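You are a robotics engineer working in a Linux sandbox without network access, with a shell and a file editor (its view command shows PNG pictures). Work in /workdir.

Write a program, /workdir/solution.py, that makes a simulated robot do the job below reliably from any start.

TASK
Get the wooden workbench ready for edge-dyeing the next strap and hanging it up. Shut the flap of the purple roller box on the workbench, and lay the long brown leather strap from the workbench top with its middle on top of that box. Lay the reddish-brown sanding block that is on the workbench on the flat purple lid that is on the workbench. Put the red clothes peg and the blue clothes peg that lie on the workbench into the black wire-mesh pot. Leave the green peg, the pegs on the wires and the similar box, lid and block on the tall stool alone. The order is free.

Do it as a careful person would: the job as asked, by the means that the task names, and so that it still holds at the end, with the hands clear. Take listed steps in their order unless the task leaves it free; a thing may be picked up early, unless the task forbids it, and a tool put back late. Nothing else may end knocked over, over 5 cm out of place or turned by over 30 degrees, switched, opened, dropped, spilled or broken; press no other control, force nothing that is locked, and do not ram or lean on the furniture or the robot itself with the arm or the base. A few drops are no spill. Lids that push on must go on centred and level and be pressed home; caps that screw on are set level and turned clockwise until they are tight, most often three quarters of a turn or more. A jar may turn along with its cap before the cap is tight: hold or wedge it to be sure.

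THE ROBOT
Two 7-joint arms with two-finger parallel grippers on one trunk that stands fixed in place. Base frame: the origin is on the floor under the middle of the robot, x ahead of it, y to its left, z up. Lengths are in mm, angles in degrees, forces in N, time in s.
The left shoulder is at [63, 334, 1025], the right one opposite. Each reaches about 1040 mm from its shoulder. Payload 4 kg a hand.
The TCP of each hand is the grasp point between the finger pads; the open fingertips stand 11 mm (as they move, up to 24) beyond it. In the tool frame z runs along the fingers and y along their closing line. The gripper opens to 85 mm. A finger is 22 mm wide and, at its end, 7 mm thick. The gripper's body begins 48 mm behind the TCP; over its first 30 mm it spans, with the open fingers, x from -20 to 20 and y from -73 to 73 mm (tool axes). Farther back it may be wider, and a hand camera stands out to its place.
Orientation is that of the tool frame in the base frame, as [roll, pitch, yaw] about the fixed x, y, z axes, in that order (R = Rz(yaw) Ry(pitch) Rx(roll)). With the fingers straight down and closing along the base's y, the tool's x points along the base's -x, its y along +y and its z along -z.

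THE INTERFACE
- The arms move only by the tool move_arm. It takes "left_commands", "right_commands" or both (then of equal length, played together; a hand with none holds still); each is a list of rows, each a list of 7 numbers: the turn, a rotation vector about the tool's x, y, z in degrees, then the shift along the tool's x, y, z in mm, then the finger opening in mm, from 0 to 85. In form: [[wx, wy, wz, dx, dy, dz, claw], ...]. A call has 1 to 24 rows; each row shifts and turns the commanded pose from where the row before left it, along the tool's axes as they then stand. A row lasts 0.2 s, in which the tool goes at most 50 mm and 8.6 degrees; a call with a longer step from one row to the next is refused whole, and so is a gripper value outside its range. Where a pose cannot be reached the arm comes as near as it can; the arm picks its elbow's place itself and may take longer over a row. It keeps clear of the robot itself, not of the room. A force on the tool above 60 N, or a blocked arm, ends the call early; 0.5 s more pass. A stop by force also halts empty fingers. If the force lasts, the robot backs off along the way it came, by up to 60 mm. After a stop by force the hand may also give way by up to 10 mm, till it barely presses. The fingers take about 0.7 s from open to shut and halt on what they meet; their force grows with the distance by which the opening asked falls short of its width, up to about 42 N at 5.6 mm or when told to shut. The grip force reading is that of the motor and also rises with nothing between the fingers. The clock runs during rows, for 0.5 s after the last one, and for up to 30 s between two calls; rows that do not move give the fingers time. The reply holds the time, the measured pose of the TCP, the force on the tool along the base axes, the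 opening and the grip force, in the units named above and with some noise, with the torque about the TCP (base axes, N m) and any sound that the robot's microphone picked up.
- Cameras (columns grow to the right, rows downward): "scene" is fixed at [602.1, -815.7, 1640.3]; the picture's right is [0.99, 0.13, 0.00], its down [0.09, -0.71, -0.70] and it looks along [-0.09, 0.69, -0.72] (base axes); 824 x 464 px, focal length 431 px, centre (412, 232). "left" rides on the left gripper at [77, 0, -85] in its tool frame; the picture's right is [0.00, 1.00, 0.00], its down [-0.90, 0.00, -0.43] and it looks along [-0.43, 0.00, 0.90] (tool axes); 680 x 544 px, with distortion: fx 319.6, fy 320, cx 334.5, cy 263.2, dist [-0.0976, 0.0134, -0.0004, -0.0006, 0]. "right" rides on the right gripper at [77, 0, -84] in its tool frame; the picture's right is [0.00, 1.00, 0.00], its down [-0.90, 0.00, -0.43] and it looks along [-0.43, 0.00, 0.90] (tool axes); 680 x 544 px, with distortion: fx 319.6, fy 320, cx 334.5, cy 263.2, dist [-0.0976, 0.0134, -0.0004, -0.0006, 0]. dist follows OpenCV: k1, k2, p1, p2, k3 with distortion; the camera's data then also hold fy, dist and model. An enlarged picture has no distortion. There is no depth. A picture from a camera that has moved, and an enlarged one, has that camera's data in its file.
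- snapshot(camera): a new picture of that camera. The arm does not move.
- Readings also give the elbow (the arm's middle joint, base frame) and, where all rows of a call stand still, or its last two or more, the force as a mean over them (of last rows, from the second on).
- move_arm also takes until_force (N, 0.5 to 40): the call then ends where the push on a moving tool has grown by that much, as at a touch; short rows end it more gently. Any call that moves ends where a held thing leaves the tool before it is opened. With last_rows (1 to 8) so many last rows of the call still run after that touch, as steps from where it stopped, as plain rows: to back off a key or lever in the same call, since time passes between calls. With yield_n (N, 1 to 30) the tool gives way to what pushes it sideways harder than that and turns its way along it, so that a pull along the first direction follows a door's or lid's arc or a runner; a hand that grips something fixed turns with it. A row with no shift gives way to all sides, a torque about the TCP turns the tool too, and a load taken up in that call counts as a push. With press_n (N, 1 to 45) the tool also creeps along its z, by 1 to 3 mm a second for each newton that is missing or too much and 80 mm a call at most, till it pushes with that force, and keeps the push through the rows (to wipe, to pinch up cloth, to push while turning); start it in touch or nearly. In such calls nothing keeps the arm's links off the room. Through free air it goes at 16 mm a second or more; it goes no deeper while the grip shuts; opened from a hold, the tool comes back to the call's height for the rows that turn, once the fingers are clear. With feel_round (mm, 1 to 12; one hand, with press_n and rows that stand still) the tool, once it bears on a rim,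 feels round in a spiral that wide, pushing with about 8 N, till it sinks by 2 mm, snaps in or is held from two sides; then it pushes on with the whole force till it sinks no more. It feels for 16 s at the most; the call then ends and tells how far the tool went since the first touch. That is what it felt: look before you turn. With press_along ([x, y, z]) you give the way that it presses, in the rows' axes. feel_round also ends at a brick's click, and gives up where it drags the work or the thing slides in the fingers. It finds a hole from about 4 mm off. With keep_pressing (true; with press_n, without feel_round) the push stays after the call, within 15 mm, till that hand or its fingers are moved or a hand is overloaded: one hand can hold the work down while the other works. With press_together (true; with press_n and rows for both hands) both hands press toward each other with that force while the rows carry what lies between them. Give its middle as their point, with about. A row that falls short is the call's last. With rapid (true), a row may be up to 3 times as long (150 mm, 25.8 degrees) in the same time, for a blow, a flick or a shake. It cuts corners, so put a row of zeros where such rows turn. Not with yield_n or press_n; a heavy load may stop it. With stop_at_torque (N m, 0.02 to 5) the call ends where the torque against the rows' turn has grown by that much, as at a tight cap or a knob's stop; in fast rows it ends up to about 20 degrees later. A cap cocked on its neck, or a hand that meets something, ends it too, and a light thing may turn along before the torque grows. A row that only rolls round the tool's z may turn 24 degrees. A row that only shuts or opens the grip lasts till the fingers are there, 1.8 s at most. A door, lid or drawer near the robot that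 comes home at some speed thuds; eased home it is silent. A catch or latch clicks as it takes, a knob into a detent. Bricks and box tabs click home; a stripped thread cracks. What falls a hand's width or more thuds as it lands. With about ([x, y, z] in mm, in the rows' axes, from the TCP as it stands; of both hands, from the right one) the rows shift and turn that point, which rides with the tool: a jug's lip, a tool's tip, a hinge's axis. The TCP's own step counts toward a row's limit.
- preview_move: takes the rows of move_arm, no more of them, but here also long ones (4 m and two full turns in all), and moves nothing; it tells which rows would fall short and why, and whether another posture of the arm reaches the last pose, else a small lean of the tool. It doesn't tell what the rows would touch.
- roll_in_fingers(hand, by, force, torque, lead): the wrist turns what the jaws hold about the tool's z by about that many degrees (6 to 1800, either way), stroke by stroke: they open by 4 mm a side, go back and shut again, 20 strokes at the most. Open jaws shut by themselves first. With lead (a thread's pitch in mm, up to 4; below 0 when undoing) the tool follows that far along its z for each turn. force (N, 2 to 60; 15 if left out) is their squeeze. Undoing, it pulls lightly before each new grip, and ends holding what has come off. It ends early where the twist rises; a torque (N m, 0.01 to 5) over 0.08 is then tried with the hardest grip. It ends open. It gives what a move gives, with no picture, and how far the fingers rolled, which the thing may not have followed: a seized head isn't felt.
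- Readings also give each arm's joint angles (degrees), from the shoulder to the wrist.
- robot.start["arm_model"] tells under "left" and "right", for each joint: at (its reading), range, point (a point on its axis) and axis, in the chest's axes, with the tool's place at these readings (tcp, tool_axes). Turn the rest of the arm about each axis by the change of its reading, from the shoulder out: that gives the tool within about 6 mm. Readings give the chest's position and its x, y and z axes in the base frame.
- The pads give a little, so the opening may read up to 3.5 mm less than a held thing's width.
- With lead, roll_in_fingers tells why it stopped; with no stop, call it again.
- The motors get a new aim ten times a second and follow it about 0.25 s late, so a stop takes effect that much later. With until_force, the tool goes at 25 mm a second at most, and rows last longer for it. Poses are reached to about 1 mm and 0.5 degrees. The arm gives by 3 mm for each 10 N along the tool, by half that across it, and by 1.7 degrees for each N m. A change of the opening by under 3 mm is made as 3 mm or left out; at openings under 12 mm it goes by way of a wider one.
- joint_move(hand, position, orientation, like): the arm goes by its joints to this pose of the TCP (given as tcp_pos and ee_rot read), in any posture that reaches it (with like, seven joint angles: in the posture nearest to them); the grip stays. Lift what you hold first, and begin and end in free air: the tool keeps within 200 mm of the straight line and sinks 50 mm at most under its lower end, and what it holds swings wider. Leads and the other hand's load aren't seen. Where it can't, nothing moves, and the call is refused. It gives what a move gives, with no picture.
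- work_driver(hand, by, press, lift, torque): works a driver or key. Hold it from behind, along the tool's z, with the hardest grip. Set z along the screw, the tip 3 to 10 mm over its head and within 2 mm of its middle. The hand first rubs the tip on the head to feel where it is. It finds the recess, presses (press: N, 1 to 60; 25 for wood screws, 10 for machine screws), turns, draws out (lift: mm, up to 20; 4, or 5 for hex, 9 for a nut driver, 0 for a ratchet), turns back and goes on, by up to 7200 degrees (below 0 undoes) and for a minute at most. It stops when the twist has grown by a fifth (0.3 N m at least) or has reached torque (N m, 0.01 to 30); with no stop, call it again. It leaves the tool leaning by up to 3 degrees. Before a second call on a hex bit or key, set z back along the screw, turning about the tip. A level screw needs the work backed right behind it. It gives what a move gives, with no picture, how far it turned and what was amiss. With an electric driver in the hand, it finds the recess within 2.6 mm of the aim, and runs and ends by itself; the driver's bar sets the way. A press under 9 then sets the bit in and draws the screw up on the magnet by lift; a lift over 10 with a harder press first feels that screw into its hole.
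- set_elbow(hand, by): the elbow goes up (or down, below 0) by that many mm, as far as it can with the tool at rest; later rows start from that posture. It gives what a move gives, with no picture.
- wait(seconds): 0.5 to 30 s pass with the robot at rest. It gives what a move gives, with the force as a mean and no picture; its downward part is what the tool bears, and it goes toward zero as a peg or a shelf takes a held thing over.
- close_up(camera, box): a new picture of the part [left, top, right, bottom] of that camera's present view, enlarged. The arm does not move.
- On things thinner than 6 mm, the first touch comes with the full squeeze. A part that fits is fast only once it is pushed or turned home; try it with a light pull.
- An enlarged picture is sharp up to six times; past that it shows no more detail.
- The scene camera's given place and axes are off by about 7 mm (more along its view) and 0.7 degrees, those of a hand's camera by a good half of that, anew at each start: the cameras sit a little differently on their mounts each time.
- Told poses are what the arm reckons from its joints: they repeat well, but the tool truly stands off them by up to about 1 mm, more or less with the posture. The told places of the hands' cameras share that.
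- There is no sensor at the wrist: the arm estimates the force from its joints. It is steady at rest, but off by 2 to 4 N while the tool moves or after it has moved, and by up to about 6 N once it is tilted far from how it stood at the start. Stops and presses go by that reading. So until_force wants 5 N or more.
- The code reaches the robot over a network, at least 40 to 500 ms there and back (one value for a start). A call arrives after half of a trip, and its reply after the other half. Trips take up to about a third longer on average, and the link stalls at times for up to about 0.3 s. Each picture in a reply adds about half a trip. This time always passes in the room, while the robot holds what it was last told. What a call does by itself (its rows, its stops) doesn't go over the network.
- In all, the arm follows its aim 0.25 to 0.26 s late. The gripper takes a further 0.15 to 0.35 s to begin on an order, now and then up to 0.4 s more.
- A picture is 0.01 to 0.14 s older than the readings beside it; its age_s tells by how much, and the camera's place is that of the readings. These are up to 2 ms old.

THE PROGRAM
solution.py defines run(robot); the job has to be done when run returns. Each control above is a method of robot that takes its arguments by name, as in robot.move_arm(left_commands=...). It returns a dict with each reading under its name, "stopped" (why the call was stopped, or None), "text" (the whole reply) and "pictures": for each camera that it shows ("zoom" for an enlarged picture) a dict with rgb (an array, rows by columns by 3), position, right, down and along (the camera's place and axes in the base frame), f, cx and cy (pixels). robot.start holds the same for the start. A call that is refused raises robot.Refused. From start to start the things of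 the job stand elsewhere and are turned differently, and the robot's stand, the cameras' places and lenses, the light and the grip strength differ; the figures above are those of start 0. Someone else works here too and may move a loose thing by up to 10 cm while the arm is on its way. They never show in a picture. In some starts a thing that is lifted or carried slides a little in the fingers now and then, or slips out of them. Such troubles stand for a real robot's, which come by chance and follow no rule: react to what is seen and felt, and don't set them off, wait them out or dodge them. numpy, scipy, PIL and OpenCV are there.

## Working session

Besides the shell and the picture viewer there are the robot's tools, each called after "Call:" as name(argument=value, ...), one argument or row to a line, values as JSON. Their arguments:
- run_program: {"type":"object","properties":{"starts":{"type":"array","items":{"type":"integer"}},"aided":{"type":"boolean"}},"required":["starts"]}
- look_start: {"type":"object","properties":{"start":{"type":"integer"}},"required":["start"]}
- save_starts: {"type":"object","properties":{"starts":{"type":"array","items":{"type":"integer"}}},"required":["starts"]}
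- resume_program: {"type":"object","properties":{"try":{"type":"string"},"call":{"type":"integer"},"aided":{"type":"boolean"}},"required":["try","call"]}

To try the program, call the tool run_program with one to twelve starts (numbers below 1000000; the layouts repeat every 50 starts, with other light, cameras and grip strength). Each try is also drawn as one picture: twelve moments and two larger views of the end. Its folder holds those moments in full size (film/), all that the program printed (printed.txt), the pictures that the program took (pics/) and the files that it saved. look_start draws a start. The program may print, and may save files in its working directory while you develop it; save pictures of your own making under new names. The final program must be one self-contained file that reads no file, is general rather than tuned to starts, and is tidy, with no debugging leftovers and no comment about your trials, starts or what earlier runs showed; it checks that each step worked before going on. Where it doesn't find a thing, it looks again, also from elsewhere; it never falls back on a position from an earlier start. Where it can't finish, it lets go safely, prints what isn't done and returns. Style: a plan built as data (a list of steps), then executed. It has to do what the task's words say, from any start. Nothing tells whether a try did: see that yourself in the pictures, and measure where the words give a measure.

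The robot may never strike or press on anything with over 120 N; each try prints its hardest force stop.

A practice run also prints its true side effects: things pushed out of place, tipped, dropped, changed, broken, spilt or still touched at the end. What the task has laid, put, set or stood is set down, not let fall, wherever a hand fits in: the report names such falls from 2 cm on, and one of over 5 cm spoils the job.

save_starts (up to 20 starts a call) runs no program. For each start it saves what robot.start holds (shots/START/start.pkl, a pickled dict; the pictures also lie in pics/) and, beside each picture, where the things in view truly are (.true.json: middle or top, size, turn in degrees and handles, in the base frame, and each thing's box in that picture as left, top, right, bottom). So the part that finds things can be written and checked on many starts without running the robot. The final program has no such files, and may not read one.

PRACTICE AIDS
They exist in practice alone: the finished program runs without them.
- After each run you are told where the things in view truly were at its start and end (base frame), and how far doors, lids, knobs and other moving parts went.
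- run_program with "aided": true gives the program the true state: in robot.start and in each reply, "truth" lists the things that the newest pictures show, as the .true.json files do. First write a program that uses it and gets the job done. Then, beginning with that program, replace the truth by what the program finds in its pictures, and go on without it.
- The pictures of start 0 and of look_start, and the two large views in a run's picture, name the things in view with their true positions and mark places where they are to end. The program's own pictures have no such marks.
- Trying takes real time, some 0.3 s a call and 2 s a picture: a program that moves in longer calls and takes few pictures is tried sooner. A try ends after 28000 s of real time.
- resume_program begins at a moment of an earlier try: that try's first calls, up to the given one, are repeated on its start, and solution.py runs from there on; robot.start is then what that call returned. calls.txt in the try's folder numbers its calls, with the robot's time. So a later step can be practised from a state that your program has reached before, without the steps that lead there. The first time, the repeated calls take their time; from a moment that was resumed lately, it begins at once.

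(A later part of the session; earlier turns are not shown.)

Call:
run_program(
  starts=[105,117,121,127,128,120,109,113,123,158],
  aided=true,
)

```text
start 105: the program ran to its end; ended at 322 s after 171 calls; force stops 0; side effects: none; picture: runs/028_start105/film.png
truly, at the start (base frame, mm): sanding block middle [521.0, 353.0, 808.0], turned -96.0 degrees; roller box lid middle [595.0, 154.0, 810.0], turned 164.0 degrees; clothes peg middle [690.0, -179.0, 806.0], turned -43.0 degrees; pen pot middle [532.0, -224.0, 849.0], turned -82.0 degrees; clothes peg middle [690.0, -299.0, 806.0], turned -45.0 degrees; roller box flap middle [587.0, -130.0, 858.0], turned to 115.0 degrees (shut 0.0, open 115.0); 19 mm leather strap middle [786.0, 85.0, 801.0], its own corners [[770.0, -71.0, 801.0], [804.0, -355.0, 801.0], [804.0, 525.0, 801.0], [785.0, 525.0, 801.0]], 100% lying open; roller box middle [542.0, -83.0, 816.0], turned 141.0 degrees; dye roller middle [524.0, -69.0, 821.0], turned to -0.0 degrees (shut 0.0, open 360.0)
truly, at the end (base frame, mm): sanding block middle [594.0, 152.0, 828.0], turned 163.0 degrees; roller box lid middle [595.0, 154.0, 810.0], turned 164.0 degrees; clothes peg middle [524.0, -227.0, 823.0], turned 16.0 degrees; pen pot middle [532.0, -224.0, 849.0], turned -82.0 degrees; clothes peg middle [534.0, -225.0, 810.0], turned 29.0 degrees; roller box flap middle [556.0, -104.0, 831.0], turned to -0.0 degrees (shut 0.0, open 115.0); 19 mm leather strap middle [567.0, -77.0, 812.0], its own corners [[578.0, -222.0, 803.0], [635.0, -502.0, 802.0], [521.0, 344.0, 802.0], [502.0, 341.0, 802.0]], 100% lying open; roller box middle [543.0, -83.0, 816.0], turned 141.0 degrees; peg jaw middle [529.0, -229.0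, 825.0], turned to -0.0 degrees (shut 0.0, open 27.0); peg jaw middle [539.0, -226.0, 810.0], turned to -0.0 degrees (shut 0.0, open 27.0)
truly, parts that move: roller box flap turns from 0 (shut) to 115 (open) degrees: 115 at the start, -0 to 115 on the way, -0 at the end; dye roller turns from 0 (shut) to 360 (open) degrees: -0 at the start, -0.1 to -0 on the way, 0 at the end; peg jaw turns from 0 (shut) to 27 (open) degrees: -0 at the start, -0 to -0 on the way, -0 at the end; peg jaw turns from 0 (shut) to 27 (open) degrees: -0 at the start, -0 to -0 on the way, -0 at the end; desk fan vanes turns from 0 (shut) to 180 (open) degrees: 0 at the start, 0 to 0 on the way, 0 at the end; peg jaw turns from 0 (shut) to 27 (open) degrees: -0 at the start, -0 to -0 on the way, -0 at the end; buckle prong turns from 0 (shut) to 170 (open) degrees: -0 at the start, -0 to -0 on the way, -0 at the end; desk fan speed dial turns from 0 (shut) to 120 (open) degrees: 0 at the start, 0 to 0 on the way, 0 at the end
all steps are done

start 117: the program ran to its end; ended at 314 s after 165 calls; force stops 0; side effects: none; picture: runs/028_start117/film.png
truly, at the start (base frame, mm): sanding block middle [676.0, 315.0, 808.0], turned 37.0 degrees; roller box lid middle [648.0, 56.0, 810.0], turned 78.0 degrees; clothes peg middle [790.0, -179.0, 806.0], turned -44.0 degrees; pen pot middle [651.0, -326.0, 849.0], turned 28.0 degrees; clothes peg middle [790.0, -299.0, 806.0], turned -44.0 degrees; roller box flap middle [647.0, -221.0, 858.0], turned to 115.0 degrees (shut 0.0, open 115.0); 19 mm leather strap middle [886.0, 85.0, 801.0], its own corners [[870.0, -71.0, 801.0], [904.0, -355.0, 801.0], [904.0, 525.0, 801.0], [885.0, 525.0, 801.0]], 100%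 lying open; roller box middle [657.0, -157.0, 816.0], turned 88.0 degrees
truly, at the end (base frame, mm): sanding block middle [648.0, 55.0, 828.0], turned 78.0 degrees; roller box lid middle [648.0, 56.0, 810.0], turned 78.0 degrees; clothes peg middle [661.0, -327.0, 815.0], turned -177.0 degrees; pen pot middle [651.0, -326.0, 849.0], turned 28.0 degrees; clothes peg middle [642.0, -331.0, 810.0], turned -159.0 degrees; roller box flap middle [649.0, -181.0, 831.0], turned to -0.0 degrees (shut 0.0, open 115.0); 19 mm leather strap middle [687.0, -175.0, 818.0], its own corners [[693.0, -326.0, 801.0], [766.0, -603.0, 800.0], [637.0, 255.0, 801.0], [618.0, 251.0, 801.0]], 100% lying open; roller box middle [657.0, -157.0, 816.0], turned 88.0 degrees; peg jaw middle [647.0, -332.0, 810.0], turned to -0.0 degrees (shut 0.0, open 27.0); peg jaw middle [664.0, -329.0, 812.0], turned to -0.0 degrees (shut 0.0, open 27.0)
truly, parts that move: roller box flap turns from 0 (shut) to 115 (open) degrees: 115 at the start, -0 to 115 on the way, -0 at the end; dye roller turns from 0 (shut) to 360 (open) degrees: -0 at the start, -0 to 4 on the way, 1.1 at the end; peg jaw turns from 0 (shut) to 27 (open) degrees: -0 at the start, -0 to -0 on the way, -0 at the end; peg jaw turns from 0 (shut) to 27 (open) degrees: -0 at the start, -0 to -0 on the way, -0 at the end; peg jaw turns from 0 (shut) to 27 (open) degrees: -0 at the start, -0 to -0 on the way, -0 at the end; peg jaw turns from 0 (shut) to 27 (open) degrees: -0 at the start, -0 to -0 on the way, -0 at the end; peg jaw turns from 0 (shut) to 27 (open) degrees: -0 at the start, -0 to -0 on the way, -0 at the end; peg jaw turns from 0 (shut) to 27 (open) degrees: -0 at the start, -0 to -0 on the way, -0 at the end
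all steps are done

start 121: the program ran to its end; ended at 333 s after 163 calls; force stops 0; side effects: none; picture: runs/028_start121/film.png
truly, at the start (base frame, mm): sanding block middle [679.0, 559.0, 808.0], turned -10.0 degrees; roller box lid middle [622.0, 421.0, 810.0], turned 61.0 degrees; clothes peg middle [740.0, -129.0, 806.0], turned -43.0 degrees; pen pot middle [611.0, -151.0, 849.0], turned -169.0 degrees; clothes peg middle [740.0, -249.0, 806.0], turned -44.0 degrees; roller box flap middle [559.0, 22.0, 858.0], turned to 115.0 degrees (shut 0.0, open 115.0); 19 mm leather strap middle [836.0, 135.0, 801.0], its own corners [[820.0, -21.0, 801.0], [854.0, -305.0, 801.0], [854.0, 575.0, 801.0], [835.0, 575.0, 801.0]], 100% lying open; roller box middle [602.0, 71.0, 816.0], turned 55.0 degrees
truly, at the end (base frame, mm): sanding block middle [621.0, 420.0, 828.0], turned 61.0 degrees; roller box lid middle [622.0, 421.0, 810.0], turned 61.0 degrees; clothes peg middle [619.0, -152.0, 820.0], turned -170.0 degrees; pen pot middle [611.0, -151.0, 849.0], turned -169.0 degrees; clothes peg middle [605.0, -151.0, 810.0], turned 41.0 degrees; roller box flap middle [582.0, 55.0, 831.0], turned to -0.0 degrees (shut 0.0, open 115.0); 19 mm leather strap middle [622.0, 84.0, 814.0], its own corners [[637.0, -65.0, 803.0], [717.0, -339.0, 802.0], [561.0, 501.0, 801.0], [542.0, 498.0, 801.0]], 100% lying open; roller box middle [602.0, 71.0, 816.0], turned 55.0 degrees
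truly, parts that move: roller box flap turns from 0 (shut) to 115 (open) degrees: 115 at the start, -0 to 115 on the way, -0 at the end; dye roller turns from 0 (shut) to 360 (open) degrees: -0 at the start, -23.3 to 0.1 on the way, -23.3 at the end; peg jaw turns from 0 (shut) to 27 (open) degrees: -0 at the start, -0 to -0 on the way, -0 at the end; peg jaw turns from 0 (shut) to 27 (open) degrees: -0 at the start, -0 to -0 on the way, -0 at the end; peg jaw turns from 0 (shut) to 27 (open) degrees: -0 at the start, -0 to -0 on the way, -0 at the end; desk fan speed dial turns from 0 (shut) to 120 (open) degrees: 0 at the start, 0 to 0 on the way, 0 at the end; peg jaw turns from 0 (shut) to 27 (open) degrees: -0 at the start, -0 to -0 on the way, -0 at the end; peg jaw turns from 0 (shut) to 27 (open) degrees: -0 at the start, -0 to -0 on the way, -0 at the end
all steps are done

start 127: the program ran to its end; ended at 355 s after 185 calls; force stops 0; side effects: none; picture: runs/028_start127/film.png
truly, at the start (base frame, mm): sanding block middle [689.0, 143.0, 808.0], turned 162.0 degrees; roller box lid middle [607.0, 336.0, 810.0], turned 122.0 degrees; clothes peg middle [690.0, -129.0, 806.0], turned -43.0 degrees; pen pot middle [510.0, -120.0, 849.0], turned -132.0 degrees; clothes peg middle [690.0, -249.0, 806.0], turned -45.0 degrees; roller box flap middle [572.0, 65.0, 858.0], turned to 115.0 degrees (shut 0.0, open 115.0); 19 mm leather strap middle [786.0, 135.0, 801.0], its own corners [[770.0, -21.0, 801.0], [804.0, -305.0, 801.0], [804.0, 575.0, 801.0], [785.0, 575.0, 801.0]], 100% lying open; roller box middle [522.0, 24.0, 816.0], turned -134.0 degrees; dye roller middle [507.0, 7.0, 821.0], turned to -0.0 degrees (shut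 0.0, open 360.0); peg jaw middle [695.0, -130.0, 806.0], turned to -0.0 degrees (shut 0.0, open 27.0); peg jaw middle [695.0, -250.0, 806.0], turned to -0.0 degrees (shut 0.0, open 27.0)
truly, at the end (base frame, mm): sanding block middle [608.0, 338.0, 828.0], turned 121.0 degrees; roller box lid middle [607.0, 336.0, 810.0], turned 122.0 degrees; clothes peg middle [517.0, -117.0, 823.0], turned -133.0 degrees; pen pot middle [504.0, -119.0, 849.0], turned -130.0 degrees; clothes peg middle [499.0, -120.0, 810.0], turned 170.0 degrees; roller box flap middle [545.0, 35.0, 831.0], turned to -0.0 degrees (shut 0.0, open 115.0); 19 mm leather strap middle [534.0, 28.0, 807.0], its own corners [[548.0, -119.0, 802.0], [592.0, -400.0, 801.0], [458.0, 450.0, 779.0], [440.0, 444.0, 776.0]], 100% lying open; roller box middle [523.0, 23.0, 816.0], turned -134.0 degrees
truly, parts that move: roller box flap turns from 0 (shut) to 115 (open) degrees: 115 at the start, -0 to 115 on the way, -0 at the end; dye roller turns from 0 (shut) to 360 (open) degrees: -0 at the start, -0 to 0.4 on the way, 0.4 at the end; peg jaw turns from 0 (shut) to 27 (open) degrees: -0 at the start, -0 to -0 on the way, -0 at the end; peg jaw turns from 0 (shut) to 27 (open) degrees: -0 at the start, -0 to -0 on the way, -0 at the end; desk fan vanes turns from 0 (shut) to 180 (open) degrees: 0 at the start, 0 to 0 on the way, 0 at the end; peg jaw turns from 0 (shut) to 27 (open) degrees: -0 at the start, -0 to -0 on the way, -0 at the end; buckle prong turns from 0 (shut) to 170 (open) degrees: -0 at the start, -0 to -0 on the way, -0 at the end; desk fan speed dial turns from 0 (shut) to 120 (open) degrees: 0 at the start, 0 to 0 on the way, 0 at the end
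all steps are done

start 128: the program ran to its end; ended at 304 s after 165 calls; force stops 0; side effects: none; picture: runs/028_start128/film.png
truly, at the start (base frame, mm): sanding block middle [644.0, 258.0, 808.0], turned -7.0 degrees; roller box lid middle [705.0, 77.0, 810.0], turned -77.0 degrees; clothes peg middle [790.0, -229.0, 806.0], turned -43.0 degrees; pen pot middle [706.0, -278.0, 849.0], turned 176.0 degrees; clothes peg middle [790.0, -349.0, 806.0], turned -44.0 degrees; roller box flap middle [730.0, -128.0, 858.0], turned to 115.0 degrees (shut 0.0, open 115.0); 19 mm leather strap middle [886.0, 35.0, 801.0], its own corners [[870.0, -121.0, 801.0], [904.0, -405.0, 801.0], [904.0, 475.0, 801.0], [885.0, 475.0, 801.0]], 100% lying open; roller box middle [665.0, -126.0, 816.0], turned -175.0 degrees; dye roller middle [642.0, -129.0, 821.0], turned to -0.0 degrees (shut 0.0, open 360.0)
truly, at the end (base frame, mm): sanding block middle [709.0, 78.0, 828.0], turned -78.0 degrees; roller box lid middle [705.0, 77.0, 810.0], turned -77.0 degrees; clothes peg middle [695.0, -279.0, 821.0], turned 17.0 degrees; pen pot middle [706.0, -278.0, 849.0], turned 176.0 degrees; clothes peg middle [708.0, -280.0, 810.0], turned -8.0 degrees; roller box flap middle [693.0, -131.0, 831.0], turned to -0.0 degrees (shut 0.0, open 115.0); 19 mm leather strap middle [657.0, -126.0, 816.0], its own corners [[625.0, -273.0, 802.0], [634.0, -558.0, 801.0], [735.0, 295.0, 801.0], [716.0, 299.0, 801.0]], 100% lying open; roller box middle [668.0, -126.0, 816.0], turned -176.0 degrees
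truly, parts that move: roller box flap turns from 0 (shut) to 115 (open) degrees: 115 at the start, -0 to 115 on the way, -0 at the end; dye roller turns from 0 (shut) to 360 (open) degrees: -0 at the start, -21.6 to -0 on the way, -21.6 at the end; peg jaw turns from 0 (shut) to 27 (open) degrees: -0 at the start, -0 to -0 on the way, -0 at the end; peg jaw turns from 0 (shut) to 27 (open) degrees: -0 at the start, -0 to -0 on the way, -0 at the end; peg jaw turns from 0 (shut) to 27 (open) degrees: -0 at the start, -0 to -0 on the way, -0 at the end; peg jaw turns from 0 (shut) to 27 (open) degrees: -0 at the start, -0 to -0 on the way, -0 at the end; peg jaw turns from 0 (shut) to 27 (open) degrees: -0 at the start, -0 to -0 on the way, -0 at the end; peg jaw turns from 0 (shut) to 27 (open) degrees: -0 at the start, -0 to -0 on the way, -0 at the end
all steps are done

start 120: the program ran to its end; ended at 1345 s after 746 calls; force stops 0; side effects: bench strap on the floor; picture: runs/028_start120/film.png
truly, at the start (base frame, mm): sanding block middle [671.0, 193.0, 808.0], turned -25.0 degrees; roller box lid middle [647.0, 23.0, 810.0], turned -177.0 degrees; clothes peg middle [790.0, -229.0, 806.0], turned -43.0 degrees; pen pot middle [683.0, -361.0, 849.0], turned -53.0 degrees; clothes peg middle [790.0, -349.0, 806.0], turned -44.0 degrees; roller box flap middle [702.0, -149.0, 858.0], turned to 115.0 degrees (shut 0.0, open 115.0); 19 mm leather strap middle [886.0, 35.0, 801.0], its own corners [[870.0, -121.0, 801.0], [904.0, -405.0, 801.0], [904.0, 475.0, 801.0], [885.0, 475.0, 801.0]], 100% lying open; roller box middle [645.0, -119.0, 816.0], turned 159.0 degrees; 19 mm dyed strap middle [467.0, 970.0, 933.0], its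 own corners [[460.0, 964.0, 541.0], [475.0, 976.0, 541.0], [476.0, 969.0, 1326.0], [457.0, 969.0, 1326.0]], 2% lying open; dye roller middle [623.0, -112.0, 821.0], turned to -0.0 degrees (shut 0.0, open 360.0)
truly, at the end (base frame, mm): sanding block middle [648.0, 22.0, 828.0], turned -149.0 degrees; roller box lid middle [648.0, 23.0, 810.0], turned -177.0 degrees; clothes peg middle [671.0, -361.0, 820.0], turned 33.0 degrees; pen pot middle [682.0, -359.0, 849.0], turned -53.0 degrees; clothes peg middle [687.0, -358.0, 810.0], turned 23.0 degrees; roller box flap middle [665.0, -134.0, 831.0], turned to -0.0 degrees (shut 0.0, open 115.0); 19 mm leather strap middle [449.0, -46.0, 10.0], its own corners [[574.0, -117.0, 0.0], [300.0, -118.0, 19.0], [202.0, -62.0, 19.0], [202.0, -59.0, 0.0]], 40% lying open; roller box middle [646.0, -119.0, 816.0], turned 159.0 degrees; peg jaw middle [676.0, -364.0, 822.0], turned to -0.0 degrees (shut 0.0, open 27.0); peg jaw middle [692.0, -358.0, 810.0], turned to -0.0 degrees (shut 0.0, open 27.0)
truly, parts that move: roller box flap turns from 0 (shut) to 115 (open) degrees: 115 at the start, -0 to 115 on the way, -0 at the end; dye roller turns from 0 (shut) to 360 (open) degrees: -0 at the start, -31 to 8.1 on the way, -31 at the end; peg jaw turns from 0 (shut) to 27 (open) degrees: -0 at the start, -0 to -0 on the way, -0 at the end; peg jaw turns from 0 (shut) to 27 (open) degrees: -0 at the start, -0 to -0 on the way, -0 at the end; peg jaw turns from 0 (shut) to 27 (open) degrees: -0 at the start, -0 to -0 on the way, -0 at the end; peg jaw turns from 0 (shut) to 27 (open) degrees: -0 at the start, -0 to -0 on the way, -0 at the end; peg jaw turns from 0 (shut) to 27 (open) degrees: -0 at the start, -0 to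 -0 on the way, -0 at the end; peg jaw turns from 0 (shut) to 27 (open) degrees: -0 at the start, -0 to -0 on the way, -0 at the end
put the red peg into the pot: the red peg does not go into the pot
lay the sanding block on the lid: the left hand does not hold the block
lay the sanding block on the lid: the left hand does not hold the block
lay the strap across the roller box: not found: strap
lay the strap across the roller box: not found: strap
lay the strap across the roller box: not found: strap
lay the strap across the roller box: not found: strap
lay the strap across the roller box: not found: strap
lay the strap across the roller box: not found: strap
lay the strap across the roller box: not found: strap
lay the strap across the roller box: not found: strap
lay the strap across the roller box: not found: strap
lay the strap across the roller box: not found: strap
not done: lay the strap across the roller box

start 109: the program ran to its end; ended at 379 s after 194 calls; force stops 0; side effects: none; picture: runs/028_start109/film.png
truly, at the start (base frame, mm): sanding block middle [821.0, 167.0, 808.0], turned 69.0 degrees; roller box lid middle [640.0, 248.0, 810.0], turned 94.0 degrees; clothes peg middle [790.0, -179.0, 806.0], turned -43.0 degrees; pen pot middle [699.0, -178.0, 849.0], turned -90.0 degrees; clothes peg middle [790.0, -299.0, 806.0], turned -44.0 degrees; roller box flap middle [642.0, -122.0, 858.0], turned to 115.0 degrees (shut 0.0, open 115.0); 19 mm leather strap middle [886.0, 85.0, 801.0], its own corners [[870.0, -71.0, 801.0], [904.0, -355.0, 801.0], [904.0, 525.0, 801.0], [885.0, 525.0, 801.0]], 100% lying open; roller box middle [640.0, -57.0, 816.0], turned 98.0 degrees
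truly, at the end (base frame, mm): sanding block middle [638.0, 245.0, 828.0], turned 93.0 degrees; roller box lid middle [640.0, 248.0, 810.0], turned 94.0 degrees; clothes peg middle [691.0, -183.0, 816.0], turned 24.0 degrees; pen pot middle [699.0, -178.0, 849.0], turned -90.0 degrees; clothes peg middle [708.0, -177.0, 815.0], turned 22.0 degrees; roller box flap middle [637.0, -83.0, 831.0], turned to -0.0 degrees (shut 0.0, open 115.0); 19 mm leather strap middle [642.0, -84.0, 816.0], its own corners [[614.0, -231.0, 801.0], [634.0, -515.0, 801.0], [692.0, 339.0, 811.0], [673.0, 340.0, 813.0]], 100% lying open; roller box middle [641.0, -58.0, 816.0], turned 98.0 degrees
truly, parts that move: roller box flap turns from 0 (shut) to 115 (open) degrees: 115 at the start, -0 to 115 on the way, -0 at the end; peg jaw turns from 0 (shut) to 27 (open) degrees: -0 at the start, -0 to -0 on the way, -0 at the end; peg jaw turns from 0 (shut) to 27 (open) degrees: -0 at the start, -0 to -0 on the way, -0 at the end; dye roller turns from 0 (shut) to 360 (open) degrees: -0 at the start, -6.5 to 0.1 on the way, -6.5 at the end; peg jaw turns from 0 (shut) to 27 (open) degrees: -0 at the start, -0 to -0 on the way, -0 at the end; peg jaw turns from 0 (shut) to 27 (open) degrees: -0 at the start, -0 to -0 on the way, -0 at the end; peg jaw turns from 0 (shut) to 27 (open) degrees: -0 at the start, -0 to -0 on the way, -0 at the end; peg jaw turns from 0 (shut) to 27 (open) degrees: -0 at the start, -0 to -0 on the way, -0 at the end
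lay the sanding block on the lid: the left hand does not hold the block
all steps are done

start 113: the program ran to its end; ended at 404 s after 222 calls; force stops 0; side effects: none; picture: runs/028_start113/film.png
truly, at the start (base frame, mm): sanding block middle [723.0, 384.0, 808.0], turned -175.0 degrees; roller box lid middle [624.0, 133.0, 810.0], turned 54.0 degrees; clothes peg middle [740.0, -179.0, 806.0], turned -44.0 degrees; pen pot middle [700.0, -424.0, 849.0], turned -8.0 degrees; clothes peg middle [740.0, -299.0, 806.0], turned -45.0 degrees; roller box flap middle [694.0, -243.0, 858.0], turned to 115.0 degrees (shut 0.0, open 115.0); 19 mm leather strap middle [836.0, 85.0, 801.0], its own corners [[820.0, -71.0, 801.0], [854.0, -355.0, 801.0], [854.0, 525.0, 801.0], [835.0, 525.0, 801.0]], 100% lying open; roller box middle [635.0, -215.0, 816.0], turned 161.0 degrees
truly, at the end (base frame, mm): sanding block middle [622.0, 132.0, 828.0], turned -124.0 degrees; roller box lid middle [622.0, 134.0, 810.0], turned 56.0 degrees; clothes peg middle [708.0, -416.0, 822.0], turned -173.0 degrees; pen pot middle [699.0, -424.0, 849.0], turned -8.0 degrees; clothes peg middle [698.0, -425.0, 810.0], turned -140.0 degrees; roller box flap middle [656.0, -230.0, 831.0], turned to -0.0 degrees (shut 0.0, open 115.0); 19 mm leather strap middle [641.0, -203.0, 807.0], its own corners [[594.0, -347.0, 803.0], [589.0, -623.0, 767.0], [751.0, 215.0, 801.0], [732.0, 219.0, 801.0]], 100% lying open; roller box middle [636.0, -215.0, 816.0], turned 161.0 degrees; peg jaw middle [704.0, -426.0, 810.0], turned to -0.0 degrees (shut 0.0, open 27.0); peg jaw middle [712.0, -413.0, 820.0], turned to -0.0 degrees (shut 0.0, open 27.0)
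truly, parts that move: roller box flap turns from 0 (shut) to 115 (open) degrees: 115 at the start, -0 to 115 on the way, -0 at the end; dye roller turns from 0 (shut) to 360 (open) degrees: -0 at the start, -2.5 to 0.1 on the way, -2.5 at the end; peg jaw turns from 0 (shut) to 27 (open) degrees: -0 at the start, -0 to -0 on the way, -0 at the end; peg jaw turns from 0 (shut) to 27 (open) degrees: -0 at the start, -0 to -0 on the way, -0 at the end; desk fan vanes turns from 0 (shut) to 180 (open) degrees: 0 at the start, 0 to 0 on the way, 0 at the end; peg jaw turns from 0 (shut) to 27 (open) degrees: -0 at the start, -0 to -0 on the way, -0 at the end; buckle prong turns from 0 (shut) to 170 (open) degrees: -0 at the start, -0 to -0 on the way, -0 at the end; buckle prong turns from 0 (shut) to 170 (open) degrees: -0 at the start, -0 to -0 on the way, -0 at the end
put the blue peg into the pot: the blue peg does not go into the pot
all steps are done

start 123: the program ran to its end; ended at 365 s after 170 calls; force stops 0; side effects: none; picture: runs/028_start123/film.png
truly, at the start (base frame, mm): sanding block middle [736.0, 341.0, 808.0], turned 84.0 degrees; roller box lid middle [646.0, 91.0, 810.0], turned -136.0 degrees; clothes peg middle [740.0, -229.0, 806.0], turned -44.0 degrees; pen pot middle [578.0, -486.0, 849.0], turned -98.0 degrees; clothes peg middle [740.0, -349.0, 806.0], turned -44.0 degrees; roller box flap middle [649.0, -282.0, 858.0], turned to 115.0 degrees (shut 0.0, open 115.0); 19 mm leather strap middle [836.0, 35.0, 801.0], its own corners [[820.0, -121.0, 801.0], [854.0, -405.0, 801.0], [854.0, 475.0, 801.0], [835.0, 475.0, 801.0]], 100% lying open; roller box middle [657.0, -218.0, 816.0], turned 90.0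 degrees; dye roller middle [656.0, -195.0, 821.0], turned to -0.0 degrees (shut 0.0, open 360.0)
truly, at the end (base frame, mm): sanding block middle [651.0, 83.0, 828.0], turned 44.0 degrees; roller box lid middle [646.0, 91.0, 810.0], turned -136.0 degrees; clothes peg middle [592.0, -481.0, 818.0], turned -158.0 degrees; pen pot middle [579.0, -484.0, 849.0], turned -93.0 degrees; clothes peg middle [570.0, -488.0, 810.0], turned -167.0 degrees; roller box flap middle [650.0, -242.0, 831.0], turned to -0.0 degrees (shut 0.0, open 115.0); 19 mm leather strap middle [664.0, -224.0, 816.0], its own corners [[656.0, -373.0, 802.0], [719.0, -652.0, 797.0], [655.0, 194.0, 801.0], [636.0, 193.0, 801.0]], 100% lying open; roller box middle [657.0, -218.0, 816.0], turned 90.0 degrees; peg jaw middle [575.0, -489.0, 810.0], turned to -0.0 degrees (shut 0.0, open 27.0); peg jaw middle [590.0, -483.0, 813.0], turned to -0.0 degrees (shut 0.0, open 27.0)
truly, parts that move: roller box flap turns from 0 (shut) to 115 (open) degrees: 115 at the start, -0 to 115 on the way, -0 at the end; dye roller turns from 0 (shut) to 360 (open) degrees: -0 at the start, -3.9 to 0.1 on the way, -3.9 at the end; peg jaw turns from 0 (shut) to 27 (open) degrees: -0 at the start, -0 to -0 on the way, -0 at the end; peg jaw turns from 0 (shut) to 27 (open) degrees: -0 at the start, -0 to -0 on the way, -0 at the end; peg jaw turns from 0 (shut) to 27 (open) degrees: -0 at the start, -0 to -0 on the way, -0 at the end; buckle prong turns from 0 (shut) to 170 (open) degrees: -0 at the start, -0 to -0 on the way, -0 at the end; buckle prong turns from 0 (shut) to 170 (open) degrees: -0 at the start, -0 to -0 on the way, -0 at the end; buckle prong turns from 0 (shut) to 170 (open) degrees: -0 at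 the start, -0 to -0 on the way, -0 at the end
all steps are done

start 158: the program ran to its end; ended at 345 s after 168 calls; force stops 0; side effects: none; picture: runs/028_start158/film.png
truly, at the start (base frame, mm): sanding block middle [755.0, 532.0, 808.0], turned -176.0 degrees; roller box lid middle [618.0, 294.0, 810.0], turned -79.0 degrees; clothes peg middle [790.0, -179.0, 806.0], turned -44.0 degrees; pen pot middle [714.0, -34.0, 849.0], turned -98.0 degrees; clothes peg middle [790.0, -299.0, 806.0], turned -45.0 degrees; roller box flap middle [824.0, 204.0, 858.0], turned to 115.0 degrees (shut 0.0, open 115.0); 19 mm leather strap middle [886.0, 85.0, 801.0], its own corners [[870.0, -71.0, 801.0], [904.0, -355.0, 801.0], [904.0, 525.0, 801.0], [885.0, 525.0, 801.0]], 100% lying open; roller box middle [807.0, 141.0, 816.0], turned -99.0 degrees
truly, at the end (base frame, mm): sanding block middle [620.0, 293.0, 828.0], turned -78.0 degrees; roller box lid middle [618.0, 294.0, 810.0], turned -79.0 degrees; clothes peg middle [725.0, -47.0, 826.0], turned 102.0 degrees; pen pot middle [714.0, -34.0, 849.0], turned -98.0 degrees; clothes peg middle [713.0, -31.0, 810.0], turned 156.0 degrees; roller box flap middle [819.0, 163.0, 831.0], turned to -0.0 degrees (shut 0.0, open 115.0); 19 mm leather strap middle [817.0, 145.0, 809.0], its own corners [[805.0, -5.0, 802.0], [831.0, -289.0, 802.0], [827.0, 580.0, 801.0], [808.0, 579.0, 801.0]], 100% lying open; roller box middle [808.0, 141.0, 816.0], turned -99.0 degrees
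truly, parts that move: roller box flap turns from 0 (shut) to 115 (open) degrees: 115 at the start, -0 to 115 on the way, -0 at the end; dye roller turns from 0 (shut) to 360 (open) degrees: -0 at the start, -0 to 28.7 on the way, 28.7 at the end; peg jaw turns from 0 (shut) to 27 (open) degrees: -0 at the start, -0 to -0 on the way, -0 at the end; peg jaw turns from 0 (shut) to 27 (open) degrees: -0 at the start, -0 to -0 on the way, -0 at the end; peg jaw turns from 0 (shut) to 27 (open) degrees: -0 at the start, -0 to -0 on the way, -0 at the end; desk fan vanes turns from 0 (shut) to 180 (open) degrees: 0 at the start, 0 to 0 on the way, 0 at the end; peg jaw turns from 0 (shut) to 27 (open) degrees: -0 at the start, -0 to -0 on the way, -0 at the end; peg jaw turns from 0 (shut) to 27 (open) degrees: -0 at the start, -0 to -0 on the way, -0 at the end
all steps are done
```

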